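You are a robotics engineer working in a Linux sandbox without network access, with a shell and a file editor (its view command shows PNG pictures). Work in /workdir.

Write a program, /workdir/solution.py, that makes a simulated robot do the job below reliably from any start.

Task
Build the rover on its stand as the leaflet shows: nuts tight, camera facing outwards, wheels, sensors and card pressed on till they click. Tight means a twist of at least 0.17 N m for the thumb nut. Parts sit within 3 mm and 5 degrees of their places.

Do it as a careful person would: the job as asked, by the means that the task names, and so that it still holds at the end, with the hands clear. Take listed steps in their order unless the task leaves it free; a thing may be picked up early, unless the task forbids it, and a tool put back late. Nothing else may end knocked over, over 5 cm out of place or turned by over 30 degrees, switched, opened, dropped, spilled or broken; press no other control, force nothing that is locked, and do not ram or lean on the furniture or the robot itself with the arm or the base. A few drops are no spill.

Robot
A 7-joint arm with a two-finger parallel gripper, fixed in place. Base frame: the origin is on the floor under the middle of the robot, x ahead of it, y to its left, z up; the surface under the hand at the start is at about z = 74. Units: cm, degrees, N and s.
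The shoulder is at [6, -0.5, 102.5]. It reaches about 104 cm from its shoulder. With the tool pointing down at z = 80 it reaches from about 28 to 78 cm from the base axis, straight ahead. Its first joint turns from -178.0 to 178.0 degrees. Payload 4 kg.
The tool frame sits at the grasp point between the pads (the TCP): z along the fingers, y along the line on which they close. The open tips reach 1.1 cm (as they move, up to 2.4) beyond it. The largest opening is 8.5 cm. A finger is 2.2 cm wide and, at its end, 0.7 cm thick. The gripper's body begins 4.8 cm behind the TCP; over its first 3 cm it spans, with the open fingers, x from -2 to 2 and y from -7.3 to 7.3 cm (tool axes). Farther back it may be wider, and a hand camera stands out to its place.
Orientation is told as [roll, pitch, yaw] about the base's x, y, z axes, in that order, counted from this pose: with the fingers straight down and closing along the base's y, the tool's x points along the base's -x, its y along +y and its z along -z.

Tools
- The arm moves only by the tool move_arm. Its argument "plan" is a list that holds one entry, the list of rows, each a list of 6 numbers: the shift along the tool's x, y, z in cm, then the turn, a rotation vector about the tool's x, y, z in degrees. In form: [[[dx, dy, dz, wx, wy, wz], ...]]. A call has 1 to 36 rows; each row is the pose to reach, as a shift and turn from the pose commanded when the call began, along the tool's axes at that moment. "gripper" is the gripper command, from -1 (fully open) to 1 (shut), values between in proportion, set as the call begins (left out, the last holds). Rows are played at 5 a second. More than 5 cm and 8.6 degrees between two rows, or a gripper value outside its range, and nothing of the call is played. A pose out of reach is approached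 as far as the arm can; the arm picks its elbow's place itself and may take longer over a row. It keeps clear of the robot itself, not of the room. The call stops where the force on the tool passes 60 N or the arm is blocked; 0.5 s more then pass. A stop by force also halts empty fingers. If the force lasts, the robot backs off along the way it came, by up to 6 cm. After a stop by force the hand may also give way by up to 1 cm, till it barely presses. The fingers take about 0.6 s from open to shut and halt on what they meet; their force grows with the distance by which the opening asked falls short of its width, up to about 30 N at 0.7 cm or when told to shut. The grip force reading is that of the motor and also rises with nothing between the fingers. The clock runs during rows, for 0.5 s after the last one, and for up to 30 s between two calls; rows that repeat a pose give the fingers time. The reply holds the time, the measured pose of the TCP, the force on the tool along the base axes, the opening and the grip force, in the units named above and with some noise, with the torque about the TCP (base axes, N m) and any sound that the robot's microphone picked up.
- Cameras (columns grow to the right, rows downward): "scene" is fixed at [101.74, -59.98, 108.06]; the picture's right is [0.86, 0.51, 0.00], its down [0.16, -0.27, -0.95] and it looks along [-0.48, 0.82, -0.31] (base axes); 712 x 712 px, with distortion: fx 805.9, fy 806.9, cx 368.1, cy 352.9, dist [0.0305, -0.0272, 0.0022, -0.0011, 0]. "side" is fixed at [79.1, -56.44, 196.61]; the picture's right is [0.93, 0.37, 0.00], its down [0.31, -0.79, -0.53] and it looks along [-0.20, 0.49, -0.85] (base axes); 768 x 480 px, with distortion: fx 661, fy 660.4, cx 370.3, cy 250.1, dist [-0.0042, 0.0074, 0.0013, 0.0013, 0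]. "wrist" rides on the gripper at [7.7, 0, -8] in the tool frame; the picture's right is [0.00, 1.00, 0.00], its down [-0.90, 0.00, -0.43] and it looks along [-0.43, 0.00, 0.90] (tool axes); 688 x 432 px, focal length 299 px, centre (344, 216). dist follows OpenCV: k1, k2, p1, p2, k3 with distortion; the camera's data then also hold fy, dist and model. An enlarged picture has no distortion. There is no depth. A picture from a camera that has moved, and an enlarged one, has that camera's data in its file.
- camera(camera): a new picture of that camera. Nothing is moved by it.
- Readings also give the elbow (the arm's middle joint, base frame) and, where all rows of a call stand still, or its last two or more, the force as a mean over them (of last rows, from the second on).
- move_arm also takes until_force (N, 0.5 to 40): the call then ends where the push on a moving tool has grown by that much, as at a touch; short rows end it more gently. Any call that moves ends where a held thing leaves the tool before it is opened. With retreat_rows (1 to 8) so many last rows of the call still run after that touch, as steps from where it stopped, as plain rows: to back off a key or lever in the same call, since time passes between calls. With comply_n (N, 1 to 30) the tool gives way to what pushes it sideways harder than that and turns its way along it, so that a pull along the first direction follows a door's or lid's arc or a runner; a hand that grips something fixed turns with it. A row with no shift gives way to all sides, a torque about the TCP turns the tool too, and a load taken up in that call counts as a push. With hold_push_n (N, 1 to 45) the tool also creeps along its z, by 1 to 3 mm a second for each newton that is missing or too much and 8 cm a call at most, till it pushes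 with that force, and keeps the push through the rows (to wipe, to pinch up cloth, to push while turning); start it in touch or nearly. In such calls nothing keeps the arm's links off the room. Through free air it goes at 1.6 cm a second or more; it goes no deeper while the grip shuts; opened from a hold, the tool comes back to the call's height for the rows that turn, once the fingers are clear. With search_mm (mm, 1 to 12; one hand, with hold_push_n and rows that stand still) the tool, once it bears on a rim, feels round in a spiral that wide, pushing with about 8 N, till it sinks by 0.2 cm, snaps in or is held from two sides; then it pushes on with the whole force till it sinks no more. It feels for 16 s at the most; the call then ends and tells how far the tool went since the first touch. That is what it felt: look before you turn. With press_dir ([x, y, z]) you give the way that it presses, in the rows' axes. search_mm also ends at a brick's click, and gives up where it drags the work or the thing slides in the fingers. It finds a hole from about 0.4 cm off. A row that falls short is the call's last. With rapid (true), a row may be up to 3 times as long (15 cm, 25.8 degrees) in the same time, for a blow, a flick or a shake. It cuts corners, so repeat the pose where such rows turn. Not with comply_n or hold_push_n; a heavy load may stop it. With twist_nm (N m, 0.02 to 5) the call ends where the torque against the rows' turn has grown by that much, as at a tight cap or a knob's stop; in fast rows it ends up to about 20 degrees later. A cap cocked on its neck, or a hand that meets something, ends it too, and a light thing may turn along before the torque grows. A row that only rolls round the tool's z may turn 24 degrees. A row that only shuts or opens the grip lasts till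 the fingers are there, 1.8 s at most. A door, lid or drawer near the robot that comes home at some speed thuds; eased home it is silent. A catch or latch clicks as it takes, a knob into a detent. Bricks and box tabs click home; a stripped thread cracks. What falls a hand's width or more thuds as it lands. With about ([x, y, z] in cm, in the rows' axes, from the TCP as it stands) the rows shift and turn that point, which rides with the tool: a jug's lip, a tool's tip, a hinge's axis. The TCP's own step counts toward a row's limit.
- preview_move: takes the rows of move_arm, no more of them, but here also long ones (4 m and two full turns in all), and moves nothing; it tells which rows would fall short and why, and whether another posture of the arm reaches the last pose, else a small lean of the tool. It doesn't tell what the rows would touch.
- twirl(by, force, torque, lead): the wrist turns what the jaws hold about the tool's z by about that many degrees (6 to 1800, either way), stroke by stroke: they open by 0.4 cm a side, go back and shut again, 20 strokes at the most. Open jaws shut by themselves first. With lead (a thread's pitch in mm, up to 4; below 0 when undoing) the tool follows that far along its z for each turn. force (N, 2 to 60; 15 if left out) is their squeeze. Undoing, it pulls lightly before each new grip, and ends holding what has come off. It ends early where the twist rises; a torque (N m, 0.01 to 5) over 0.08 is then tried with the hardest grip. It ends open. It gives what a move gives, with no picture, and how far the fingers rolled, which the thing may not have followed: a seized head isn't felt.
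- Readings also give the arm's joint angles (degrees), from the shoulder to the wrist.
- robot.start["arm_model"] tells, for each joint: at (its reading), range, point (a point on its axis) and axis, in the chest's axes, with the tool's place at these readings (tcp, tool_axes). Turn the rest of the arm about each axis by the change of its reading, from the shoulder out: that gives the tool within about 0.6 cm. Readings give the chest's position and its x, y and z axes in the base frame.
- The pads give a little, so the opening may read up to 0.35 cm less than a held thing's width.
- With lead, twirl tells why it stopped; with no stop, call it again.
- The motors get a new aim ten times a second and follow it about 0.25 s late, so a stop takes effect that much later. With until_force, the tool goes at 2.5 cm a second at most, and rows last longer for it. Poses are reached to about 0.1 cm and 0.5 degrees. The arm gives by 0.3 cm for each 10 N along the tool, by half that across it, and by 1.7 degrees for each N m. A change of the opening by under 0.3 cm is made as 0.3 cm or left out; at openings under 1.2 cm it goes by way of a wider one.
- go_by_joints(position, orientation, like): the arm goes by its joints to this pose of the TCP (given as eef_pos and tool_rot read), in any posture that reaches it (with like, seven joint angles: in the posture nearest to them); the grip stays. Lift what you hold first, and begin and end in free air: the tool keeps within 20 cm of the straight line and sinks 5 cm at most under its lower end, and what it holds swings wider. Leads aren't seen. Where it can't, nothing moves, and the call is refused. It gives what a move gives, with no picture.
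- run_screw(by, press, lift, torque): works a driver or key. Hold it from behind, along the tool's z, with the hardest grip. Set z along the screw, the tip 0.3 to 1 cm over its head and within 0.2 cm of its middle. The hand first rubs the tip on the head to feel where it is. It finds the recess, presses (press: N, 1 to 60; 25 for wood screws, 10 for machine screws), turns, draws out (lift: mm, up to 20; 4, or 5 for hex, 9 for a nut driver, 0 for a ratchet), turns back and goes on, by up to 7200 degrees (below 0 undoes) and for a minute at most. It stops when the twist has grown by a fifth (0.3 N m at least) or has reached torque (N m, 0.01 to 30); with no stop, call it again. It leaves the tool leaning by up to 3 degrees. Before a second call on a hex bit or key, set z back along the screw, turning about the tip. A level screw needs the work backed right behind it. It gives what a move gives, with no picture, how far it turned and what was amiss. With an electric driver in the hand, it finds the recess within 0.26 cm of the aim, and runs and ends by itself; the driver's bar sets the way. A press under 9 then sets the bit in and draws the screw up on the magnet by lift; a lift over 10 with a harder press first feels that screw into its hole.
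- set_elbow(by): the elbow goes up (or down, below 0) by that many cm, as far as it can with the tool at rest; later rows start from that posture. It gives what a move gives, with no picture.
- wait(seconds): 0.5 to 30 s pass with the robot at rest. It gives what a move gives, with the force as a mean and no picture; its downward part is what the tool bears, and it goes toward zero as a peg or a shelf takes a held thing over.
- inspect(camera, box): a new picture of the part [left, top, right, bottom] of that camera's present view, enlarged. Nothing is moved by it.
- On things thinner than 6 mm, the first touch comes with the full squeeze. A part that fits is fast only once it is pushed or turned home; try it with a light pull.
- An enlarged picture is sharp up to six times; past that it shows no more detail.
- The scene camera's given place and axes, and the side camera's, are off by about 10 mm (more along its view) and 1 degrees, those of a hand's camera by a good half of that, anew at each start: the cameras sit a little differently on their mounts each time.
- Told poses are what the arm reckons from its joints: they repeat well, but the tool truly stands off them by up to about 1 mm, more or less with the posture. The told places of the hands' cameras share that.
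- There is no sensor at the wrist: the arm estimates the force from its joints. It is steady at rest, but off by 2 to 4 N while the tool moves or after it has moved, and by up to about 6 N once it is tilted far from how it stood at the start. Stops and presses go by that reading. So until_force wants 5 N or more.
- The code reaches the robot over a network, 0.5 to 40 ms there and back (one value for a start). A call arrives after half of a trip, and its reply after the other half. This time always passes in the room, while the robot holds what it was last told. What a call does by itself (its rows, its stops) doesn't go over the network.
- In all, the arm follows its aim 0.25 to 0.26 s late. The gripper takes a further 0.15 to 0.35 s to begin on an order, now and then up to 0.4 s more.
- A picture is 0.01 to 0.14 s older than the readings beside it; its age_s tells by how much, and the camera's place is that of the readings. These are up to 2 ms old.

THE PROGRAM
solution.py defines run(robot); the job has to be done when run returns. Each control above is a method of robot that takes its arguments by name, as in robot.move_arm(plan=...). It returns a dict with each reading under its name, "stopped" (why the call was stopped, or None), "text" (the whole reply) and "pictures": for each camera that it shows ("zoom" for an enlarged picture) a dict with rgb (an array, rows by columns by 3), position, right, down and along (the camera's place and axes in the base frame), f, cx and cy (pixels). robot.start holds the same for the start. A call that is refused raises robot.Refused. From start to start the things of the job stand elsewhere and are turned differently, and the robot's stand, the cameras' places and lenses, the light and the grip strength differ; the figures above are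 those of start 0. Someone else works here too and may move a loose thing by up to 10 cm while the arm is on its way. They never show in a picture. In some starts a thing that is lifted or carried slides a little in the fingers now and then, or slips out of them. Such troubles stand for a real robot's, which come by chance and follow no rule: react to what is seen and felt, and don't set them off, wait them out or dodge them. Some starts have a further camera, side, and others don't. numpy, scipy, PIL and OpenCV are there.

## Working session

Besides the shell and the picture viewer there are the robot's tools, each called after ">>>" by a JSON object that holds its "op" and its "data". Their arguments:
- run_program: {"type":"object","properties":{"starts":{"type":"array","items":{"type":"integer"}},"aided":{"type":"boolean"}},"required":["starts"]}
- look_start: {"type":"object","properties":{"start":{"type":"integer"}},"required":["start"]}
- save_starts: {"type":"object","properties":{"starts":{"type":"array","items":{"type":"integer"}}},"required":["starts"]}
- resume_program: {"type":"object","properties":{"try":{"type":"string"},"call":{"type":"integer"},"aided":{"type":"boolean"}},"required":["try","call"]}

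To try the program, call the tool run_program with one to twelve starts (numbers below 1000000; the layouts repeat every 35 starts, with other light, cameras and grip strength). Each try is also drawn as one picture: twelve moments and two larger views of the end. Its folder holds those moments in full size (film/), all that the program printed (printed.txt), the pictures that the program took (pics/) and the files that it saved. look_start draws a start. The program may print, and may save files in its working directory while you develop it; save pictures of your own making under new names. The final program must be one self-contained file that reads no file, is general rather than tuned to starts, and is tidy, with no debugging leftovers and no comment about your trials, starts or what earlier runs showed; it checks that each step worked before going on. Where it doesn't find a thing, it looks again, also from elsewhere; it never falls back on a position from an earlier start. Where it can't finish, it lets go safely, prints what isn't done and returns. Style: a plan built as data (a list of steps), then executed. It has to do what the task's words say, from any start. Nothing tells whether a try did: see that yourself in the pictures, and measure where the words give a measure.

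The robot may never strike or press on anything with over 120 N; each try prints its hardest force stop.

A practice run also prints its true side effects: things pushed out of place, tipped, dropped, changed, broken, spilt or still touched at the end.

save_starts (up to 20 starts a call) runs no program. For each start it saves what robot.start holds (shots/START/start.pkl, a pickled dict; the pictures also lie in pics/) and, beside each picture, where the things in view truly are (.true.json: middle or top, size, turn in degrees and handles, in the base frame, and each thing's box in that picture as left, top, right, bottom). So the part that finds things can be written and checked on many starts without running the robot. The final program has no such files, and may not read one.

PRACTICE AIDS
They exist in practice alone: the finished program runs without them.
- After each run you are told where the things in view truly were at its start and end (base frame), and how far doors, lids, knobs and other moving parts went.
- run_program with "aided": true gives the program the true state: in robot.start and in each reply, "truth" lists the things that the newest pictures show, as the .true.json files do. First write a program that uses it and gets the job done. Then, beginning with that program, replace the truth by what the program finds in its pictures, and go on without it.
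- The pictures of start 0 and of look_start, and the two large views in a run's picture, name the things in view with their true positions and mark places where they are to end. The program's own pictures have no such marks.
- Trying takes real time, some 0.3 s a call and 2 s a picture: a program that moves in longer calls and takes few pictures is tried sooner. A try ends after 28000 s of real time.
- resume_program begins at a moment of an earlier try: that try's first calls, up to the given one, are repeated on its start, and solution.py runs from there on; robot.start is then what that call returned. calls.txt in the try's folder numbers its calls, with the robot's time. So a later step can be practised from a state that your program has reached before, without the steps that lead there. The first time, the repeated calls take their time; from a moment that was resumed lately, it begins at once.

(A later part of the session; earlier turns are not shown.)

```bash
cd /workdir; wc -l src/*.py; cat src/10_geom.py src/20_models.py
```

```text
  200 src/10_geom.py
  278 src/20_models.py
  204 src/30_vision.py
  138 src/35_search.py
  151 src/40_arm.py
  165 src/50_bench.py
  203 src/60_hand.py
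  196 src/70_steps.py
 1535 total
"""Builds the rover of the leaflet on its stand.

Parts are found by fitting solid models to pictures of the hand camera, which is
first calibrated against the stand. PLAN, at the end, lists the leaflet's steps.
Lengths are in cm and angles in degrees; a pose is a 4 x 4 matrix.
"""
import copy
import functools
import itertools
from dataclasses import dataclass, field

import cv2
import numpy as np
from scipy.spatial.transform import Rotation

X, Y, Z = np.eye(3)


# ---------------------------------------------------------------- poses

def shift(x=0.0, y=0.0, z=0.0):
    pose = np.eye(4)
    pose[:3, 3] = x, y, z
    return pose


def turn(vector):
    """The turn by a rotation vector."""
    pose = np.eye(4)
    pose[:3, :3] = cv2.Rodrigues(np.radians(np.asarray(vector, float)))[0]
    return pose


def inverse(pose):
    back = np.eye(4)
    back[:3, :3] = pose[:3, :3].T
    back[:3, 3] = -pose[:3, 3] @ pose[:3, :3]
    return back


def carry(pose, points):
    """Points of the pose's frame, told in the outer frame."""
    return np.asarray(points) @ pose[:3, :3].T + pose[:3, 3]


def nudged(pose, step):
    """The pose shifted by step[:3] and turned on the spot by step[3:], in the outer axes."""
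    moved = turn(step[3:]) @ pose
    moved[:3, 3] = pose[:3, 3] + step[:3]
    return moved


def step_between(first, second):
    """The step for which nudged(first, step) is second."""
    spin = Rotation.from_matrix(second[:3, :3] @ first[:3, :3].T).as_rotvec(degrees=True)
    return np.r_[second[:3, 3] - first[:3, 3], spin]


def apart(first, second):
    """Distance and angle between two poses."""
    step = step_between(first, second)
    return norm(step[:3]), norm(step[3:])


def norm(vector):
    return float(np.linalg.norm(vector))


def unit(vectors):
    return vectors / (np.linalg.norm(vectors, axis=-1, keepdims=True) + 1e-12)


def heading(vector):
    return float(np.degrees(np.arctan2(vector[1], vector[0])))


def angle_between(first, second):
    return float(np.degrees(np.arccos(np.clip(unit(first) @ unit(second), -1, 1))))


def wrapped(angle):
    return (angle + 180) % 360 - 180


# ---------------------------------------------------------------- solid models

def circle(radius, x=0.0, y=0.0):
    angles = np.linspace(0, 2 * np.pi, 48 if radius > 0.6 else 24, endpoint=False)
    return np.c_[x + radius * np.cos(angles), y + radius * np.sin(angles)]


def oblong(half_x, half_y, x=0.0, y=0.0, corner=0.0):
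    signs = np.array([(1, 1), (-1, 1), (-1, -1), (1, -1)])
    middles = signs * (half_x - corner, half_y - corner) + (x, y)
    if not corner:
        return middles
    angles = np.radians(np.arange(4)[:, None] * 90 + np.linspace(0, 90, 6))
    return (middles[:, None] + corner * np.stack([np.cos(angles), np.sin(angles)], -1)).reshape(-1, 2)


ALONG_X = turn(unit(np.ones(3)) * 120)  # outlines in (y, z), drawn out along x
ALONG_Y = turn(X * 90)  # outlines in (x, z), drawn out along -y


class Shape:
    """Convex pieces, with sample points on their edges and on their coloured faces."""

    def __init__(self, spacing):
        self.spacing = spacing
        self.edges = np.zeros((0, 14))  # point, tangent, two face normals, smooth, weight
        self.faces = np.zeros((0, 7))  # point, normal, colour
        self.planes = np.zeros((0, 4))  # normal, offset
        self.first_planes = []
        self.pieces = []  # the corners of each

    def _add_edges(self, starts, ends, normals, others, weight, contour=True):
        rows = []
        for start, end, normal, other in zip(starts, ends, normals, others):
            length = norm(end - start)
            count = max(1, round(length / self.spacing + 0.013))
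            smooth = contour and normal @ other > 0.9
            share = weight * min(1.0, 2 * length / self.spacing)
            rows += [np.r_[start + (end - start) * (k + 0.5) / count, (end - start) / length,
                           normal, other, smooth, share] for k in range(count)]
        if weight:
            self.edges = np.vstack([self.edges, rows])

    def _add_faces(self, polygons, normals, colour):
        triangles = [(p[0], p[k], p[k + 1], normal) for p, normal in zip(polygons, normals)
                     for k in range(1, len(p) - 1)]
        a, b, c, normal = np.array(triangles).transpose(1, 0, 2)
        areas = np.cumsum(np.linalg.norm(np.cross(b - a, c - a), axis=1) / 2)
        count = max(4, int(areas[-1] / (1.7 * self.spacing) ** 2))
        pick = np.searchsorted(areas, (np.arange(count) + 0.5) * areas[-1] / count)
        spread = (0.5 + np.arange(count)[:, None] * (0.754878, 0.569840)) % 1
        spread = np.where(spread.sum(1, keepdims=True) > 1, 1 - spread, spread)
        points = a[pick] + spread[:, :1] * (b - a)[pick] + spread[:, 1:] * (c - a)[pick]
        self.faces = np.vstack([self.faces, np.c_[points, normal[pick], np.full(count, colour)]])

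    def prism(self, outline, low, high, colour, frame=np.eye(4), top=None, weights=(1, 1, 1)):
        """Adds a piece; weights tell how far its lower, side and upper edges are to be trusted."""
        top = outline if top is None else top
        lower = carry(frame, np.c_[outline, np.full(len(outline), low)])
        upper = carry(frame, np.c_[top, np.full(len(top), high)])
        lower_next, upper_next = np.roll(lower, -1, 0), np.roll(upper, -1, 0)
        sides = unit(np.cross(lower_next - lower, upper - lower))
        sides *= np.sign(((lower - lower.mean(0)) * sides).sum(1))[:, None]
        up = np.tile(frame[:3, 2], (len(lower), 1))
        self._add_edges(lower, lower_next, sides, -up, weights[0])
        self._add_edges(lower, upper, sides, np.roll(sides, 1, 0), weights[1])
        self._add_edges(upper, upper_next, sides, up, weights[2])
        self._add_faces([lower, upper, *np.stack([lower, lower_next, upper_next, upper], 1)],
                        [-up[0], up[0], *sides], colour)
        kept = slice(None, None, 2 if len(lower) > 24 else 1)
        normals = np.vstack([sides[kept], -up[0], up[0]])
        anchors = np.vstack([lower[kept], lower[0], upper[0]])
        self.first_planes.append(len(self.planes))
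        self.planes = np.vstack([self.planes, np.c_[normals, (normals * anchors).sum(1)]])
        self.pieces.append(np.vstack([lower[kept], upper[kept]]))
        return self

    def mark(self, outline, level, frame=np.eye(4), facing=1, weight=1.0):
        """Adds the border of a hole or a patch on a flat face."""
        points = carry(frame, np.c_[outline, np.full(len(outline), level)])
        normals = np.tile(facing * frame[:3, 2], (len(points), 1))
        self._add_edges(points, np.roll(points, -1, 0), normals, normals, weight, contour=False)
        return self

    def corners(self):
        return np.vstack(self.pieces)

    def middle(self):
        return (self.corners.min(0) + self.corners.max(0)) / 2

    def radius(self):
        return float(np.linalg.norm(self.corners - self.middle, axis=1).max())

    def cloud(self):
        """Points spread over its surface."""
        points = np.vstack([self.corners, self.edges[:, :3], self.faces[:, :3]])
        return points[np.unique(np.round(points / 0.45), axis=0, return_index=True)[1]]

    def distance(self, points):
        """How far the points are outside, at the least; below zero inside."""
        heights = points @ self.planes[:, :3].T - self.planes[:, 3]
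        return np.maximum.reduceat(heights, self.first_planes, axis=1).min(1)

    def hides(self, points, eye, margin=-0.03):
        """Which points are out of the eye's sight, with the shape grown by the margin."""
        heights = (points @ self.planes[:, :3].T - self.planes[:, 3] - margin).astype(np.float32)
        rates = ((eye - points) @ self.planes[:, :3].T + 1e-9).astype(np.float32)
        crossings = -heights / rates
        enter = np.maximum.reduceat(np.where(rates < 0, crossings, 0), self.first_planes, axis=1)
        leave = np.minimum.reduceat(np.where(rates > 0, crossings, 1), self.first_planes, axis=1)
        return (np.maximum(enter, 0) < np.minimum(leave, 1)).any(1)


# ---------------------------------------------------------------- the kit

BLUE, RED, ORANGE, YELLOW, GREEN, DARK, PALE, STEEL, WOOD, TABLE = range(10)
BOTH = (-1, 1)
POST_X, POST_TOP = 5.2, 6.4  # the chassis' threaded posts
CAMERA_X, SLOT_Y = 8.6, -3.8  # the deck's small socket and its card slot
SPACER_HEIGHT = 1.82
SHADED_FOOT = (0.25, 1, 1)
PAD = 1.1  # half of a finger's width


def between(x0, x1, y0, y1):
    return oblong(abs(x1 - x0) / 2, abs(y1 - y0) / 2, (x0 + x1) / 2, (y0 + y1) / 2)


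def spins(count):
    return [turn(Z * 360 * k / count) for k in range(count)]


def flips(height):
    return [np.eye(4), shift(z=height) @ turn(X * 180)]


def stand_shape():
    shape = Shape(0.25).prism(oblong(9.1, 3.97), 0, 0.6, STEEL, weights=(0.1, 1, 1))
    shape.prism(oblong(6.965, 2.97), 0.6, 2.98, STEEL, weights=SHADED_FOOT)
    for end in BOTH:
        shape.prism(circle(0.345, end * 2.7), 2.98, 3.45, STEEL, weights=SHADED_FOOT)
        shape.mark(circle(0.23, end * 2.7), 3.61, weight=3)
        for side in BOTH:
            shape.mark(circle(0.337, end * 8.31, side * 2.8), 0.64)
    return shape


def leaflet_shape():
    board = np.array([(0, 0), (0.3, 0), (14.3, 27.4), (14, 27.5)])
    shape = Shape(0.8).prism(board, -21.1, 21.1, PALE, ALONG_Y)
    for panel in ((0.9, 9.7, -20.2, 20.2), (9.7, 18.5, -20.2, 0), (0.9, 18.5, 10.1, 20.2)):
        shape.mark(between(*panel), 0.02, turn(Y * -63.02), weight=0.5)
    return shape


def rest_shape():
    shape = Shape(0.22).prism(between(-6.72, 6.72, -2.39, 2.39), 0, 0.47, WOOD, weights=SHADED_FOOT)
    for x, outer, inner in ((-4.33, 1.49, 0.94), (1.68, 1.09, 0.6)):
        shape.prism(circle(outer, x), 0.47, 1.77, WOOD, weights=SHADED_FOOT).mark(circle(inner, x), 1.77)
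    return shape.prism(oblong(0.5, 2, 5.6), 0.47, 1.58, WOOD, weights=SHADED_FOOT)


def chassis_shape():
    shape = Shape(0.25).prism(oblong(7.8, 5.4, corner=0.8), 0, 0.4, BLUE, weights=SHADED_FOOT)
    for end in BOTH:
        x = end * POST_X
        shape.mark(circle(0.39, end * 2.7), 0.4, weight=2)
        shape.prism(oblong(0.89, 0.94, x), 0.4, 1.98, BLUE)
        shape.prism(circle(0.3, x), 1.98, POST_TOP - 0.1, STEEL).mark(circle(0.2, x), POST_TOP, weight=3)
        shape.prism(between(-1.98, 1.98, end * 3.68, end * 3.99), 0.4, 1.58, BLUE)
        for side in BOTH:
            shape.prism(between(end * 1.72, end * 1.99, side * 2.23, side * 3.68), 0.4, 1.17, BLUE)
            for wall in BOTH:
                shape.prism(between(x + wall * 1.16, x + wall * 1.49, side * 3.31, side * 5.08), 0.4, 1.35, BLUE)
                shape.prism(between(x + wall * 0.5, x + wall * 1.49, side * 5.08, side * 5.39), 0.4, 1.68, BLUE)
    return shape


def deck_shape():
    shape = Shape(0.22).prism(oblong(8.6, 4.6, 1.4, corner=0.8), 0, 0.4, PALE, weights=SHADED_FOOT)
    for end in BOTH:
        shape.mark(circle(0.35, end * POST_X), 0.4, weight=2)
    for x, outer, inner in ((0, 1.48, 0.92), (CAMERA_X, 1.08, 0.62)):
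        shape.prism(circle(outer, x), 0.4, 1.6, DARK).mark(circle(inner, x), 1.6)
    return shape.prism(oblong(2.58, 0.45, 0, SLOT_Y), 0.4, 1.3, PALE).mark(oblong(2.26, 0.2, 0, SLOT_Y), 1.3)


def battery_shape():
    shape = Shape(0.15).prism(oblong(3.555, 1.62, corner=0.2), 0.15, 2.1, RED, weights=SHADED_FOOT)
    for end in BOTH:
        shape.prism(oblong(0.13, 1.625, end * 2.41), 0.01, 2.2, STEEL)
    return shape


def motor_shape():
    shape = Shape(0.1).prism(oblong(0.88, 1.08), 0.04, 2.14, YELLOW)
    for radius, start, end, colour in ((1.1, -3.06, -2.72, DARK), (1.1, -2.72, -0.88, STEEL),
                                       (0.4, 0.88, 1.44, STEEL), (0.25, 1.44, 2.44, STEEL)):
        shape.prism(circle(radius, 0, 1.11), start, end, colour, ALONG_X, weights=(0.7, 1, 0.7))
    return shape


def clamp_shape():
    shape = Shape(0.15).prism(oblong(4.8, 1.45, corner=0.3), 0.44, 1.235, ORANGE)
    shape.mark(circle(0.335), 1.25, weight=2).mark(circle(0.4), 0.43, facing=-1)
    for end, side in itertools.product(BOTH, BOTH):
        shape.prism(between(end * 3.32, end * 4.8, side * 1.17, side * 1.43), 0, 0.44, ORANGE, weights=(0.5, 1, 0))
    return shape


def spacer_shape():
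    shape = Shape(0.08).prism(circle(0.91), 0.05, 1.77, PALE)
    for face in flips(SPACER_HEIGHT):
        shape.mark(circle(0.878), 1.83, face).mark(circle(0.397), 1.83, face).mark(circle(0.337), 1.76, face)
    return shape


def nut_shape():
    shape = Shape(0.08).prism(circle(0.89), 0, 0.53, YELLOW, weights=(0.5, 0.5, 0.5))
    shape.prism(circle(1.225), 0.53, 1.29, YELLOW)
    return shape.mark(circle(0.33), 1.29, weight=2).mark(circle(0.33), 0, facing=-1, weight=2)


def camera_shape():
    shape = Shape(0.1).prism(oblong(0.895, 1.79, corner=0.25), 1.3, 3.13, PALE)
    return shape.prism(circle(0.48), 0, 1.3, DARK).prism(circle(0.74, 0, 2.21), 0.895, 1.41, DARK, ALONG_X)


def lidar_shape():
    shape = Shape(0.12)
    for radius, low, high in ((0.79, 0, 1.12), (2.11, 1.12, 2.43), (2.06, 3.3, 3.76)):
        shape.prism(circle(radius), low, high, DARK)
    shape.prism(circle(1.95), 2.43, 3.3, DARK, weights=(0.3, 1, 0))
    return shape.prism(circle(2.06), 3.76, 3.99, DARK, top=circle(1.89), weights=(0, 0, 1))


def card_shape():
    """It lies on one of its two shields, with the contacts towards x."""
    shape = Shape(0.1).prism(oblong(2.1, 2.2), 0.43, 0.65, GREEN)
    shield = between(-1.8, 0.3, -1.5, 1.5)
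    shape.prism(shield, 0.65, 1.07, STEEL, weights=(0.3, 0.3, 1)).prism(shield, 0, 0.43, STEEL, weights=(1, 0.3, 0.3))
    for level, facing in ((0.65, 1), (0.43, -1)):
        for y in np.linspace(-1.8, 1.8, 10):
            shape.mark(oblong(0.31, 0.13, 1.7, y), level, facing=facing, weight=0.3)
        for y in (-1.2, 0, 1.2):
            shape.mark(oblong(0.23, 0.31, 0.63, y), level + 0.04 * facing, facing=facing, weight=0.3)
    contacts = [(1.7, y, 0.54 + 0.11 * side, 0, 0, side, YELLOW) for y in np.linspace(-1.8, 1.8, 10) for side in BOTH]
    shape.faces = np.vstack([shape.faces[shape.faces[:, 0] < 1.3], contacts])
    return shape


def wheel_shape():
    """Its bore is in the underside."""
    shape = Shape(0.15).prism(circle(2.8), 0.2, 1.6, DARK)
    shape.prism(circle(1.99), 0.02, 1.78, YELLOW, weights=(1.5, 0, 1.5))
    return shape.mark(circle(1.8), 1.76).mark(circle(0.66), 1.81).mark(circle(0.33), 0, facing=-1)


def rover_shape():
    """About the room that the finished rover takes, in the stand's frame."""
    return Shape(0.4).prism(oblong(8, 6.6), 3, 6.5, BLUE).prism(oblong(10, 4.6), 8.2, 11, PALE)


def tip_reach(opening):
    """How far the finger tips stand beyond the TCP: they swing on links."""
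    return float(np.sqrt(5.715 ** 2 - (opening / 2 - 0.55) ** 2) - 3.275)


def with_wrist(shape):
    """Adds the hand's camera and the wrist, in the tool's frame."""
    shape.prism(between(-5.6, 9.9, -1.8, 1.8), -13, -7.4, DARK).prism(between(0, 7.9, -5, 5), -16.5, -13, DARK)
    return shape.prism(circle(4)[::4], -13, -9, DARK).prism(circle(5)[::4], -36, -13, DARK)


@functools.cache
def hand_shape(opening, whole=True):
    """The hand in the tool's frame; if not whole, only what stands in its own camera's sight."""
    shape, inner, tip = Shape(4), opening / 2, tip_reach(opening)
    links = np.array([(inner, tip - 3.8), (inner + 1.4, tip - 3.8), (inner + 3.1, tip - 4.7),
                      (6.1 + 0.3 * inner, -6), (6.1 + 0.17 * inner, -9.5), (-0.1, -9.5)])
    for side in (np.eye(4), turn(Z * 180)):
        shape.prism(between(-PAD, PAD, inner, inner + 0.75), tip - 3.8, tip, DARK, side)
        shape.prism(between(-1.4, 1.4, inner + 0.3, inner + 3.1), tip - 4.9, tip - 0.55, DARK, side,
                    top=between(-0.8, 0.8, inner + 0.3, inner + 1.33))
        shape.prism(links, -2, 2, DARK, side @ ALONG_X)
    shape.prism(oblong(3.8, 4), -9, -6.5, DARK, top=oblong(2, 4))
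    return with_wrist(shape) if whole else shape


WRIST = with_wrist(Shape(4))


@dataclass
class Grip:
    tool: np.ndarray  # the tool's pose in the part's frame
    width: float
    strain: float  # how much less it is liked


def grips(point, closing, width, down=-Z, leans=(0, 15, 30, 45), strain=0):
    """Grips on the line through the point, leaning about the closing axis, with the pads reaching down to it."""
    upright, found = np.eye(4), []
    upright[:3] = np.c_[np.cross(closing, down), closing, down, point]
    for lean, flip in itertools.product(sorted({side * lean for lean in leans for side in BOTH}), spins(2)):
        pivot = PAD * (np.cos(np.radians(lean)) + abs(np.sin(np.radians(lean))))
        tool = upright @ shift(z=-pivot) @ turn(Y * lean) @ shift(z=PAD - tip_reach(width)) @ flip
        found.append(Grip(tool, width, strain))
    return found


def makeshifts(closing, width, *points):
    """Grips for a part that lies too close to something else for the usual ones."""
    return [grip for point in points for grip in grips(point, closing, width, leans=(0, 30), strain=3)]


@dataclass(eq=False)
class Kind:
    name: str
    shape: Shape
    colour: int  # the colour to look for first
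    count: int = 1
    symmetries: list = field(default_factory=lambda: spins(1))
    ups: tuple = (Z,)  # its directions that may point up when it rests; the usual one first
    grips: list = field(default_factory=list)

    def alike(self, pose):
        """The poses in which it looks the same."""
        return [pose @ symmetry for symmetry in self.symmetries]

    def resting(self, up):
        """Its pose on a level surface, with its middle over the origin."""
        pose = turn((unit(np.cross(up, Z)) if abs(up[2]) < 1 else X) * angle_between(up, Z))
        return shift(*-carry(pose, self.shape.middle)[:2], -carry(pose, self.shape.corners)[:, 2].min()) @ pose


STEEP = (0, 30, 45, 55)
STAND = Kind("stand", stand_shape(), STEEL, 1, spins(2))
LEAFLET = Kind("leaflet", leaflet_shape(), PALE)
REST = Kind("wooden rest", rest_shape(), WOOD)
ROVER = Kind("rover", rover_shape(), BLUE)
CHASSIS = Kind("chassis", chassis_shape(), BLUE, 1, spins(2), (Z,), grips((0, 0, 0.6), Y, 8.0, leans=(0, 15)))
DECK = Kind("deck", deck_shape(), PALE, 1, spins(1), (Z,),
            [grip for yaw in (-50, 0, 50, 90)
             for grip in grips((0, 0, 0.55), turn(Z * yaw)[:3, 1], 2.96, leans=(0, 15, 30, 45))])
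BATTERY = Kind("battery", battery_shape(), RED, 1, [a @ b for a in spins(2) for b in flips(2.2)], (Z, Y),
               grips((0, 0, 1.35), X, 7.2) + grips((0, 0, 1.1), Y, 3.3) + grips((0, -0.8, 1.1), X, 7.2, -Y))
MOTOR = Kind("motor", motor_shape(), YELLOW, 4, spins(1), (Z, X),
             grips((-0.3, 0, 1.15), Y, 2.2) + grips((-0.9, 0, 1.6), Y, 2.2, -X)
             + makeshifts(X, 5.5, (-0.3, 0, 0.5)) + makeshifts(Y, 2.2, (-2.2, 0, 0.7)))
CLAMP = Kind("clamp", clamp_shape(), ORANGE, 2, spins(2), (Z, -Z, Y),
             grips((0, 0, 0.25), Y, 2.9) + grips((0, 0, 1.05), Y, 2.9, Z) + grips((0, 0.2, 0.8), Z, 0.8, -Y)
             + makeshifts(Y, 2.9, *((x, 0, z) for x in (-3.6, -2, 2, 3.6) for z in (0.25, 0.75)), (0, 0, 0.75)))
SPACER = Kind("spacer", spacer_shape(), PALE, 2, [a @ b for a in spins(24) for b in flips(SPACER_HEIGHT)], (Z, X),
              grips((0, 0, 0.45), Y, 1.8) + grips((-0.72, 0, 1.45), Y, 1.8, -X, STEEP))
NUT = Kind("thumb nut", nut_shape(), YELLOW, 2, spins(24), (Z, -Z, X),
           grips((0, 0, 0.3), Y, 2.5) + grips((0, 0, 1.1), Y, 2.5, Z, STEEP) + grips((-1, 0, 1), Y, 2.5, -X, STEEP))
CAMERA = Kind("camera", camera_shape(), PALE, 1, spins(1), (Z, X, -X, Y, -Y, -Z),
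              grips((0, 0, 1.55), Y, 3.6) + grips((0, 0, 2.9), Y, 3.6, Z, STEEP) + makeshifts(X, 2.3, (0.25, 0, 1.55))
              + [grip for side in BOTH for grip in grips((0.7 * side, 0, 2.2), Y, 3.6, side * X, STEEP)
                 + grips((0, -0.8 * side, 2.2), X, 1.8, side * Y, STEEP)])
LIDAR = Kind("lidar", lidar_shape(), DARK, 1, spins(24), (Z, unit(X - 0.1 * Z), -Z),
             grips((0, 0, 1.3), Y, 4.2) + grips((-1.2, 0, 2.2), Y, 4.2, -X, STEEP) + grips((0, 0, 3), Y, 4.2, Z, STEEP))
CARD = Kind("card", card_shape(), GREEN, 1, flips(1.08), (Z,),
            grips((-0.9, 0, 0.12), Y, 4.4, leans=STEEP) + makeshifts(X, 4.2, (0, 0, 0.12)))
WHEEL = Kind("wheel", wheel_shape(), YELLOW, 4, spins(24), (Z, -Z, X),
             grips((0, 0, 0.2), Y, 5.6, leans=STEEP) + grips((0, 0, 1.6), Y, 5.6, Z, STEEP)
             + grips((-1.3, 0, 1.6), Y, 5.6, -X, STEEP))
KINDS = [STAND, CHASSIS, DECK, CLAMP, BATTERY, WHEEL, REST, CARD, MOTOR, LIDAR, NUT, CAMERA, SPACER]


@dataclass(eq=False)
class Thing:
    kind: Kind
    pose: np.ndarray
    fitted: bool = False

    @property
    def shape(self):
        return self.kind.shape

    @property
    def middle(self):
        return carry(self.pose, self.shape.middle)

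    @property
    def cloud(self):
        return carry(self.pose, self.shape.cloud)

    def distance(self, points):
        return self.shape.distance(carry(inverse(self.pose), points))
```

```bash
cd /workdir; cat src/40_arm.py src/50_bench.py
```

```text
# ---------------------------------------------------------------- the arm

POINTING_DOWN = np.diag([-1.0, 1.0, -1.0, 1.0])
FULL_OPENING = 8.5


class Trouble(Exception):
    """Something did not go as planned; it may be tried again."""


def lean_of(pose):
    """The rotation vector that takes a tool from straight down to the pose's direction."""
    return unit(np.cross(-Z, pose[:3, 2])) * angle_between(-Z, pose[:3, 2])


class Arm:
    """Moves the tool to poses of the base frame, and takes the hand camera's pictures."""

    def __init__(self, robot):
        self.robot, self.reply = robot, robot.start
        joints = np.array(robot.start["arm_model"]["point"])
        self.shoulder = np.r_[joints[0, :2], joints[1, 2]] + robot.start["chest position"]
        self.upper_arm, self.forearm = norm(joints[3] - joints[1]), norm(joints[5] - joints[3])
        self.hand = norm(joints[5] - robot.start["arm_model"]["tcp"])
        self.whole_picture = robot.start["pictures"]["wrist"]
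        self.mount, self.cast = TOLD_MOUNT, None
        self.bias = np.zeros(3)  # the tool's place as the pictures tell it, less its reading
        self.aim = self.pose
        self.twist = self.polar(self.pose)[3]
        self.clicks = 0

    @property
    def pose(self):
        pose = shift(*(self.reply["eef_pos"] + self.bias))
        pose[:3, :3] = Rotation.from_euler("xyz", self.reply["tool_rot"], degrees=True).as_matrix()
        return pose @ POINTING_DOWN

    @property
    def opening(self):
        return self.reply["grip_width"]

    def polar(self, pose):
        """Radius, bearing and height about the shoulder, the wrist's twist, and the tool's lean."""
        out, lean = pose[:3, 3] - self.shoulder, lean_of(pose)
        bearing = heading(out)
        twist = wrapped(heading((turn(-lean) @ pose)[:3, 0]) - bearing)
        return np.r_[norm(out[:2]), bearing, pose[2, 3], twist, carry(turn(-Z * bearing), lean)[:2]]

    def from_polar(self, radius, bearing, height, twist=0.0, lean_left=0.0, lean_in=0.0):
        return (shift(*self.shoulder[:2], height) @ turn(Z * bearing) @ shift(radius)
                @ turn((lean_left, lean_in, 0)) @ turn(Z * (twist + 180)) @ POINTING_DOWN)

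    def slack(self, pose):
        """About how many cm the pose lies inside what the arm reaches with its elbow up."""
        wrist = pose[:3, 3] - self.hand * pose[:3, 2] - self.shoulder
        span = norm(wrist)
        slack = min(self.upper_arm + self.forearm - 0.8 - span, span - 27)
        if slack < 0:
            return slack
        along = (span ** 2 + self.upper_arm ** 2 - self.forearm ** 2) / (2 * span)
        upward = unit(Z - wrist * wrist[2] / span ** 2)
        elbow = along * wrist / span + np.sqrt(self.upper_arm ** 2 - along ** 2) * upward
        return min(slack, (110 - angle_between(wrist - elbow, pose[:3, 2])) / 3)

    def call(self, control, aim=None, **arguments):
        """Runs a control of the robot and keeps track of the pose that it is told to hold."""
        try:
            self.reply = getattr(self.robot, control)(**arguments)
        except self.robot.Refused as refusal:
            raise Trouble(f"{control} was refused: {refusal}") from refusal
        self.aim = self.pose if aim is None or self.reply["stopped"] else aim
        distance, angle = apart(self.pose, self.aim)
        if (distance > 0.2 or angle > 1) and norm(self.reply["contact_force"]) < 8:
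            self.aim = self.pose
        self.twist += wrapped(self.polar(self.aim)[3] - self.twist)
        self.clicks += any(sound in str(self.reply.get("heard")) for sound in ("snap", "click"))
        return self.reply

    def follow(self, poses, opening=None, **options):
        """Plays the poses as rows; tells whether the last one was reached."""
        if opening is not None:
            options["gripper"] = float(np.clip(1 - 2 * opening / FULL_OPENING, -1, 1))
        for first in range(0, len(poses), 20):
            chunk, back = poses[first:first + 20], inverse(self.aim)
            rows = [step_between(np.eye(4), back @ pose).tolist() for pose in chunk]
            self.call("move_arm", chunk[-1], plan=[rows], **options)
            distance, angle = apart(self.pose, chunk[-1])
            if self.reply["stopped"] or distance > 0.8 or angle > 3:
                return False
        return True

    def line(self, goal, pace=3.0, settle=0, **options):
        """Goes straight to the goal, by at most pace cm a row."""
        step = step_between(self.aim, goal)
        count = int(max(norm(step[:3]) / pace, norm(step[3:]) / 7)) + 1
        return self.follow([nudged(self.aim, step * min(1, (k + 1) / count)) for k in range(count + settle)], **options)

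    def trim(self, goal, within, way=np.zeros(3)):
        """Takes out the little by which the tool stands off the goal; along the way it doesn't matter."""
        for _ in range(4):
            error = step_between(self.pose, goal)
            if norm(error[:3] - way * (way @ error[:3])) < within and norm(error[3:]) < 0.5:
                break
            self.follow([nudged(self.aim, 0.6 * error)] * 2)
        if apart(self.pose, goal)[0] < 0.2:
            self.aim = goal

    def arc(self, start, goal):
        """Poses on a way round the shoulder that keeps the wrist's twist within its range."""
        first, last = self.polar(start), self.polar(goal)
        first[3] = self.twist + wrapped(first[3] - self.twist)
        if abs(last[3]) > 165 and abs(first[3] - last[3]) > 300:
            last[3] -= 360 * np.sign(last[3])
        fine = [self.from_polar(*values) for values in np.linspace(first, last, 21)]
        count = int(20 * np.max([np.divide(apart(*pair), (4, 7.5)) for pair in zip(fine, fine[1:])])) + 1
        return [self.from_polar(*values) for values in np.linspace(first, last, count + 1)[1:]]

    def unwind(self, goal):
        """Goes to the goal by the joints, into the posture with the elbow upright."""
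        _, bearing, _, twist, *_ = self.polar(goal)
        angles = Rotation.from_matrix((goal @ POINTING_DOWN)[:3, :3]).as_euler("xyz", degrees=True)
        self.call("go_by_joints", goal, position=(goal[:3, 3] - self.bias).tolist(), orientation=angles.tolist(),
                  like=[bearing, 15, 0, 90, 0, 60, twist])
        self.twist = self.polar(self.aim)[3]

    def grip(self, opening):
        self.follow([self.aim] * 3, opening)

    def look(self, points=None, margin=1.0):
        """A picture, enlarged to the given points and a margin round them."""
        if points is None:
            picture = self.robot.camera(camera="wrist")["pictures"]["wrist"]
        else:
            whole = self.whole_picture
            size = np.array(whole["rgb"].shape[1::-1])
            seen = carry(inverse(self.pose @ self.mount), points)
            depths = np.maximum(seen[:, 2:], 4)
            low, high = ((whole["f"] * (seen[:, :2] + side * margin) / depths + (whole["cx"], whole["cy"]))
                         .clip(0, size) for side in BOTH)
            low, high = low.min(0), high.max(0)
            half = size / 2 * np.clip(((high - low) / size).max(), 0.2, 1)
            middle = ((low + high) / 2).clip(half, size - half)
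            box = np.r_[middle - half, middle + half].round().astype(int).tolist()
            picture = self.robot.inspect(camera="wrist", box=box)["pictures"]["zoom"]
        view = View(picture, self.mount, self.cast)
        drift = view.tool[:3, 3] - self.pose[:3, 3]
        self.bias, self.aim = self.bias + drift, shift(*drift) @ self.aim
        view.screens.append((hand_shape(round(self.opening, 1), whole=False), view.tool))
        return view


# ---------------------------------------------------------------- the bench

def gap(shape, pose, cloud, most=2.0):
    """The least distance from the posed shape to the cloud's points."""
    points = carry(inverse(pose), cloud)
    points = points[((points > shape.corners.min(0) - most) & (points < shape.corners.max(0) + most)).all(1)]
    return min(most, shape.distance(points).min()) if len(points) else most


def lowest(shape, pose):
    return float(carry(pose, shape.corners)[:, 2].min())


class Bench:
    """Knows what stands where, and moves the hand about without touching it."""

    def __init__(self, arm):
        self.arm, self.level, self.table = arm, 74.0, None
        self.things = []
        self.held, self.in_hand = None, None  # the thing in the fingers, and its pose in the tool's frame

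    def all(self, kind):
        return [thing for thing in self.things if thing.kind is kind]

    def missing(self):
        return [kind for kind in KINDS if kind.grips and len(self.all(kind)) < kind.count]

    def others(self, *left_out):
        return [thing for thing in self.things if thing is not self.held and thing not in left_out]

    def cloud(self, *left_out):
        return np.vstack([np.zeros((0, 3))] + [thing.cloud for thing in self.others(*left_out)])

    def on_table(self, points):
        """Which points are over the table, and neither at the leaflet's foot nor behind it."""
        inside = self.table.distance(points * (1, 1, 0)) < 0
        for leaflet in self.all(LEAFLET):
            back, aside, _ = carry(inverse(leaflet.pose), points).T
            inside &= (back < -0.7) | (abs(aside) > 21.8)
        return inside

    # ---- moving about

    def is_free(self, tool, cloud, margin):
        bodies = [(hand_shape(round(self.arm.opening, 1)), tool)]
        bodies += [(self.held.shape, tool @ self.in_hand)] if self.held else []
        return all(min(lowest(*body) - self.level, gap(*body, cloud, margin + 1)) > margin for body in bodies)

    def travel(self, goal, margin=1.2):
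        """Goes up, across and down to the goal, no higher than is needed."""
        arm, cloud = self.arm, self.cloud()
        for rise, sink in sorted(itertools.product((0, 1.5, 3, 5, 7, 10, 13, 17, 22, 30), repeat=2), key=sum):
            way = [shift(z=rise) @ arm.aim]
            way += arm.arc(way[0], shift(z=sink) @ goal)
            halves = [nudged(a, step_between(a, b) / 2) for a, b in zip(way, way[1:])]
            if all(arm.slack(pose) > -0.7 and self.is_free(pose, cloud, margin) for pose in way[::-1] + halves):
                break
        else:
            raise Trouble("there is no free way")
        if not ((not rise or arm.line(way[0])) and arm.follow(way[1:] + way[-1:])
                and (not sink or arm.line(goal, 1.5, settle=1))):
            raise Trouble(f"the arm did not arrive: {arm.reply['stopped']}")

    def viewpoint(self, spot, distance, twist=0):
        """A pose from which the hand camera has a clear sight of the spot."""
        arm, cloud = self.arm, self.cloud()
        screens = [thing for thing in self.others() if thing.distance(spot[None])[0] > 0.5]
        choices = itertools.product((0, 3, 6, 10, 15), (0, -15, 15, -30, -45, -55), (0, 90, -90, 180))
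        for more, lean, turned in sorted(choices, key=lambda choice: np.abs(choice) @ (1 / 3, 1 / 15, 1 / 50)):
            tool = arm.from_polar(0, heading(spot - arm.shoulder), 0, twist + turned, 0, lean)
            tool[:3, 3] = spot - tool[:3, :3] @ (5.8 - 0.24 * (distance + more), 0, distance + more)
            sight = np.array([spot, (tool @ arm.mount)[:3, 3]])
            if arm.slack(tool) > 1 and self.is_free(tool, cloud, 2) and not any(
                    thing.shape.hides(*np.split(carry(inverse(thing.pose), sight), 2))[0] for thing in screens):
                return tool
        raise Trouble("there is no place to look from")

    def look(self, points=None, margin=1.0, at=()):
        """A picture for measuring the things in at; all others may stand in their way."""
        view = self.arm.look(points, margin)
        if self.held:
            self.held.pose = view.tool @ self.in_hand
        if at:
            view.screens += [(thing.shape, thing.pose) for thing in self.things if thing not in at and shown(view, thing)]
        return view

    # ---- finding things

    def find_table(self):
        """Looks from high up, first the way that the arm points and then towards the table's middle."""
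        arm, rim, bearing = self.arm, [], self.arm.polar(self.arm.pose)[1]
        for _ in range(3):
            arm.unwind(arm.from_polar(42, bearing, self.level + 44, 0, 0, -38))
            arm.cast = None
            arm.grip(FULL_OPENING)
            view = arm.look()
            mask = cv2.morphologyEx(view.colours[TABLE].astype(np.uint8), cv2.MORPH_OPEN, np.ones((5, 5)))
            borders = cv2.findContours(mask, cv2.RETR_EXTERNAL, cv2.CHAIN_APPROX_SIMPLE)[0]
            if not borders:
                bearing += 50
                continue
            rim.append(view.on_level(max(borders, key=cv2.contourArea)[:, 0], self.level)[:, :2])
            corners = cv2.boxPoints(cv2.minAreaRect(np.vstack(rim).astype(np.float32)))
            self.table, arm.cast = Shape(500).prism(corners, -500, 500, TABLE), view.cast
            bearing, before = heading(self.table.middle - arm.shoulder), bearing
            if abs(bearing - before) < 8:
                return view
        raise Trouble("the table was not found")

    def add_from(self, views, kinds, any_way_up=False, least=0.25):
        for kind in kinds:
            missing = kind.count - len(self.all(kind))
            if missing:
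                ups = kind.ups if any_way_up or kind in (LIDAR, CAMERA) else kind.ups[:1]
                self.things += search(views, kind, missing, self.level, self.others(), self.on_table, ups, least)

    def calibrate(self):
        """Finds the camera's true mount, and the stand's exact pose, from views all round the stand."""
        arm, stand, matches = self.arm, self.all(STAND)[0], []
        top = carry(stand.pose, (0, 0, 3))
        for twist, lean in ((0, 0), (-90, 0), (-90, 40), (-170, 0), (90, 0), (90, -40)):
            tool = arm.from_polar(0, heading(top - arm.shoulder), 0, twist, lean)
            tool[:3, 3] = top - tool[:3, :3] @ (1.5, 0, 13 if lean else 9)
            self.travel(tool)
            view = self.look(stand.cloud, 1.5)
            poses = [fit([view], stand.shape, guess.pose, FREE, (1, 0.6, 0.4, 0.2, 0.1)) for z in range(-2, 3)
                     for guess in matches_near(view, STAND, Z, stand.middle, self.level + z, most=1)]
            scores = [edge_score(view, stand.shape, pose) for pose in poses]
            if scores and max(scores) > 0.45:
                matches.append(EdgeMatch(view, stand.shape, poses[int(np.argmax(scores))], 0.08))
        if len(matches) < 5:
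            raise Trouble("the stand could not be measured")
        values = adjust(matches, lambda at: [inverse(match.view.tool @ nudged(TOLD_MOUNT, at[:6]))
                                             @ nudged(stand.pose, at[6:]) for match in matches],
                        np.zeros(12), (1, 1, 1, 1, 1, 1, 3, 3, 1, 0.05, 0.05, 9), np.geomspace(3, 0.04, 12))
        arm.mount, stand.pose = nudged(TOLD_MOUNT, values[:6]), nudged(stand.pose, values[6:])
        self.level, stand.fitted = stand.pose[2, 3], True

    def fan(self, offset=0):
        """Pictures of all the table that is within reach."""
        arm, views = self.arm, []
        ahead = heading(self.table.middle - arm.shoulder) + offset
        for radius, aside, lean in ((56, -15, -28), (56, -46, -28), (44, -40, -8), (44, 0, -8), (44, 40, -8),
                                    (56, 46, -28), (56, 15, -28)):
            self.travel(arm.from_polar(radius, ahead + aside, self.level + 35, 0, 0, lean))
            views.append(self.look(carry(arm.pose, [(14, 0, 30), (-18, 0, 30)]), 0))
        return views

    def survey(self):
        view = self.find_table()
        self.things = find_leaflet(view, self.level, self.on_table)
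        self.add_from([view], [STAND])
        if not self.all(STAND):
            self.add_from(self.fan(), [STAND])
        if not self.all(STAND):
            raise Trouble("the stand was not found")
        self.calibrate()
        view.mount, self.things = self.arm.mount, self.all(STAND)
        self.things += find_leaflet(view, self.level, self.on_table)
        for offset, least in ((0, 0.3), (12, 0.3), (-12, 0.22)):
            self.add_from(self.fan(offset), KINDS, offset != 0, least)
            if not self.missing():
                return
```

```bash
cd /workdir; cat src/60_hand.py
```

```text
# ---------------------------------------------------------------- taking things up and putting them down

STEEPEST = 62  # the most that the tool leans


class Handler(Bench):
    """Chooses grips, takes things up, and puts them down for another grip."""

    def __init__(self, arm):
        super().__init__(arm)
        self.width = 0.0  # the opening with which the held thing was taken
        self.mishaps = []  # poses of the tool in which a grip has failed

    def strain(self, tool, width, cloud, steepest=STEEPEST):
        """How awkward it is to grip or let go with the tool there; infinite if it can't be done."""
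        lean, hand = angle_between(tool[:3, 2], -Z), hand_shape(round(width + 0.8, 1))
        if lean > steepest or lowest(hand_shape(round(width, 1)), tool) < self.level + 0.06:
            return np.inf
        slack = min(self.arm.slack(tool), self.arm.slack(shift(z=5) @ tool))
        headroom = gap(WRIST, tool, cloud, 4) - 0.5 if slack > 0 else 0
        room = min(gap(hand, shift(z=z) @ tool, cloud, 1) for z in (0, 1.2, 3)) if headroom > 0 else 0
        if room < 0.05:
            return np.inf
        failures = sum(np.less(apart(tool, mishap), (1.5, 20)).all() for mishap in self.mishaps)
        return ((lean / 30) ** 2 + 0.3 * (self.arm.polar(tool)[3] / 180) ** 2 + max(0, 3 - slack) / 2
                + 0.4 / room + 2 / headroom + 10 * failures)

    def strains(self, kind, poses, cloud, steepest=STEEPEST):
        """The strain for each pose (rows) and each of the kind's grips (columns)."""
        offsets = cloud - carry(poses[0], kind.shape.middle)
        near = cloud[np.linalg.norm(offsets[:, :2], axis=1) < kind.shape.radius + 9 + 3 * offsets[:, 2]]
        return np.array([[self.strain(pose @ grip.tool, grip.width, near, steepest) + grip.strain
                          for grip in kind.grips] for pose in poses])

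    def least_strain(self, thing, *left_out):
        return self.strains(thing.kind, thing.kind.alike(thing.pose), self.cloud(thing, *left_out)).min()

    def free_spot(self, thing):
        """A place on the table within easy reach and far from everything but the thing."""
        ahead = heading(self.table.middle - self.arm.shoulder)
        spots = np.array([self.arm.from_polar(radius, ahead + aside, self.level)[:3, 3]
                          for radius in range(40, 68, 3) for aside in range(-60, 61, 3)])
        cloud = thinned(self.cloud(thing), 3000)
        room = np.minimum([np.linalg.norm(cloud - spot, axis=1).min() for spot in spots],
                          -self.table.distance(spots * (1, 1, 0)))
        way = np.linalg.norm(spots - thing.middle, axis=1)
        return spots[np.argmax(np.minimum(room, thing.shape.radius + 7) - 0.03 * way)]

    def resting_poses(self, thing):
        spot = self.free_spot(thing)
        return [shift(*spot) @ yaw @ thing.kind.resting(up) for up in thing.kind.ups for yaw in spins(8)]

    def route(self, thing, at_goal):
        """The grip to take, and the pose to put the thing down in if no one grip takes it to its goal.

        at_goal holds the strain of each grip there. The thing's pose becomes that of its like for which the grip is meant.
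        """
        kind, cloud = thing.kind, self.cloud(thing)
        here = self.strains(kind, kind.alike(thing.pose), cloud)
        onward, stops = at_goal[None], [None]
        if (here + at_goal).min() > 12:
            stops += self.resting_poses(thing)
            strains = np.array([self.strains(kind, kind.alike(stop), cloud).min(0) for stop in stops[1:]])
            for _ in range(3):
                further = (strains[:, None] + onward).min((1, 2))
                onward = np.vstack([at_goal, strains + further[:, None] + 8])
        total = here[:, None] + onward
        if np.isinf(total.min()):
            raise Trouble(f"no grip takes the {kind.name} to its goal")
        like, stop, grip = np.unravel_index(total.argmin(), total.shape)
        thing.pose = kind.alike(thing.pose)[like]
        return kind.grips[grip], stops[stop]

    def review(self, view):
        """Brings the loose things that the picture shows up to date; those that are gone are looked for in it."""
        for thing in [thing for thing in self.others() if not thing.fitted and thing.kind is not LEAFLET]:
            points = thinned(thing.cloud, 60)
            hidden = [shape.hides(*(carry(inverse(pose), at) for at in (points, view.camera[:3, 3])))
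                      for shape, pose in view.screens + [(other.shape, other.pose) for other in self.others(thing)]]
            if shown(view, thing) - np.any(hidden, 0).mean() > 0.75:
                thing.pose, score = refitted([view], thing, unusual=None)
                if score < 0.2:
                    self.things.remove(thing)
        self.add_from([view], KINDS, any_way_up=True)

    def seek(self, spot):
        """Looks for missing parts round the spot, and then all over the table."""
        for distance, twist in ((20, 0), (14, 90), (14, -90)):
            if self.missing():
                self.travel(self.viewpoint(spot, distance, twist))
                self.arm.grip(FULL_OPENING)
                self.review(self.look())
        for offset in (0, 12):
            if self.missing():
                self.add_from(self.fan(offset), KINDS, any_way_up=True)

    def pick(self, thing, grip, views):
        arm, tool = self.arm, thing.pose @ grip.tool
        above = shift(z=thing.cloud[:, 2].max() + 1.4 - lowest(hand_shape(grip.width), tool))
        self.travel(above @ tool)
        arm.grip(grip.width + 0.8)
        view = self.look(thing.cloud, 1.2, [thing])
        pose = refitted(views + [view], thing)[0]
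        if likeness([view], Thing(thing.kind, pose)) < 0.2 or apart(pose, thing.pose)[0] > 1:
            raise Trouble(f"the {thing.kind.name} is not where it was")
        thing.pose, tool = pose, pose @ grip.tool
        arm.line(shift(z=-0.7) @ above @ tool, 1)
        if not arm.line(tool, 0.35, until_force=6):
            self.mishaps.append(tool)
            raise Trouble(f"the fingers met something on their way to the {thing.kind.name}")
        arm.trim(tool, 0.1)
        self.in_hand = inverse(arm.pose) @ thing.pose
        self.in_hand[1, 3] = inverse(grip.tool)[1, 3]
        arm.grip(grip.width - 1.1)
        if not -0.5 < arm.opening - grip.width < 0.25:
            self.mishaps.append(tool)
            arm.grip(grip.width + 0.8)
            raise Trouble(f"the fingers did not close on the {thing.kind.name}")
        self.held, self.width = thing, arm.opening
        self.move(shift(z=1.8) @ arm.aim, 0.6)

    def is_holding(self):
        return self.held is not None and self.arm.opening > self.width - 0.45

    def move(self, goal, pace, **options):
        if not self.arm.line(goal, pace, **options):
            raise Trouble(f"the arm did not arrive: {self.arm.reply['stopped']}")

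    def check_grasp(self):
        """Measures how the held thing sits in the fingers; tells whether it could be made out."""
        if not self.is_holding():
            raise Trouble(f"the {self.held.kind.name} slipped out")
        thing = Thing(self.held.kind, self.in_hand)
        view = copy.copy(self.look(carry(self.arm.pose, thing.cloud), 0.8))
        view.tool, view.screens = np.eye(4), [(view.screens[0][0], np.eye(4))]
        pose, score = refitted([view], thing, (0.3, 0.1, 0.002, 0.1, 0.1, 1), (1, 0.1, 1, 1, 10, 3))
        if score > 0.25:
            self.in_hand = pose
        return score > 0.25

    def let_go(self):
        self.held.pose, self.held = self.arm.pose @ self.in_hand, None
        self.arm.grip(self.width + 0.9)

    def lift_off(self, thing):
        """Lifts the open fingers clear of the thing."""
        rise = thing.cloud[:, 2].max() + 2 - lowest(hand_shape(round(self.arm.opening, 1)), self.arm.aim)
        self.move(shift(z=rise) @ self.arm.aim, 0.7)

    def put_down(self, poses):
        """Sets the held thing down in the handiest of the resting poses."""
        thing, cloud, back = self.held, self.cloud(), inverse(self.in_hand)
        pose = min((like for pose in poses for like in thing.kind.alike(pose)),
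                   key=lambda pose: (self.strain(shift(z=0.5) @ pose @ back, self.width, cloud), (pose @ back)[2, 2]))
        self.travel(shift(z=2) @ pose @ back)
        doubt = 0.05 if self.check_grasp() else 1
        self.move(shift(z=0.4 + doubt) @ pose @ inverse(self.in_hand), 0.5)
        self.arm.line(shift(z=-doubt) @ pose @ inverse(self.in_hand), 0.15, until_force=5)
        self.let_go()
        self.lift_off(thing)

    def take(self, thing, at_goal):
        """Looks at the thing and takes it up; tells whether it is now held in a grip that suits its goal."""
        self.travel(self.viewpoint(thing.middle, 8 + thing.shape.radius))
        self.arm.grip(FULL_OPENING)
        self.review(self.look())
        if thing not in self.things:
            self.seek(thing.middle)
            return False
        view = self.look(thing.cloud, 1.2, [thing])
        thing.pose = refitted([view], thing)[0]
        if np.isinf(self.least_strain(thing)):
            self.set_aside(self.hindrance(thing))
            return False
        grip, stop = self.route(thing, at_goal)
        self.pick(thing, grip, [view])
        if stop is not None:
            self.put_down([stop])
        return stop is None

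    def hindrance(self, thing):
        """The nearest loose part that can be taken away from beside the thing."""
        for other in sorted(self.others(thing), key=lambda other: other.distance(thing.cloud).min())[:3]:
            if other.kind.grips and not other.fitted and other.distance(thing.cloud).min() < 4:
                if np.isfinite(self.least_strain(other)):
                    return other
        raise Trouble(f"the {thing.kind.name} can't be gripped where it lies")

    def set_aside(self, thing):
        """Takes the thing to a free place."""
        stops = self.resting_poses(thing)[:8]
        if self.take(thing, self.strains(thing.kind, stops, self.cloud(thing)).min(0)):
            self.put_down(stops)

    def empty_hand(self):
        """Sets down what the hand still holds; a thing that has left it is forgotten."""
        if self.is_holding():
            self.put_down(self.resting_poses(self.held))
        elif self.held:
            self.things.remove(self.held)
            self.let_go()
```

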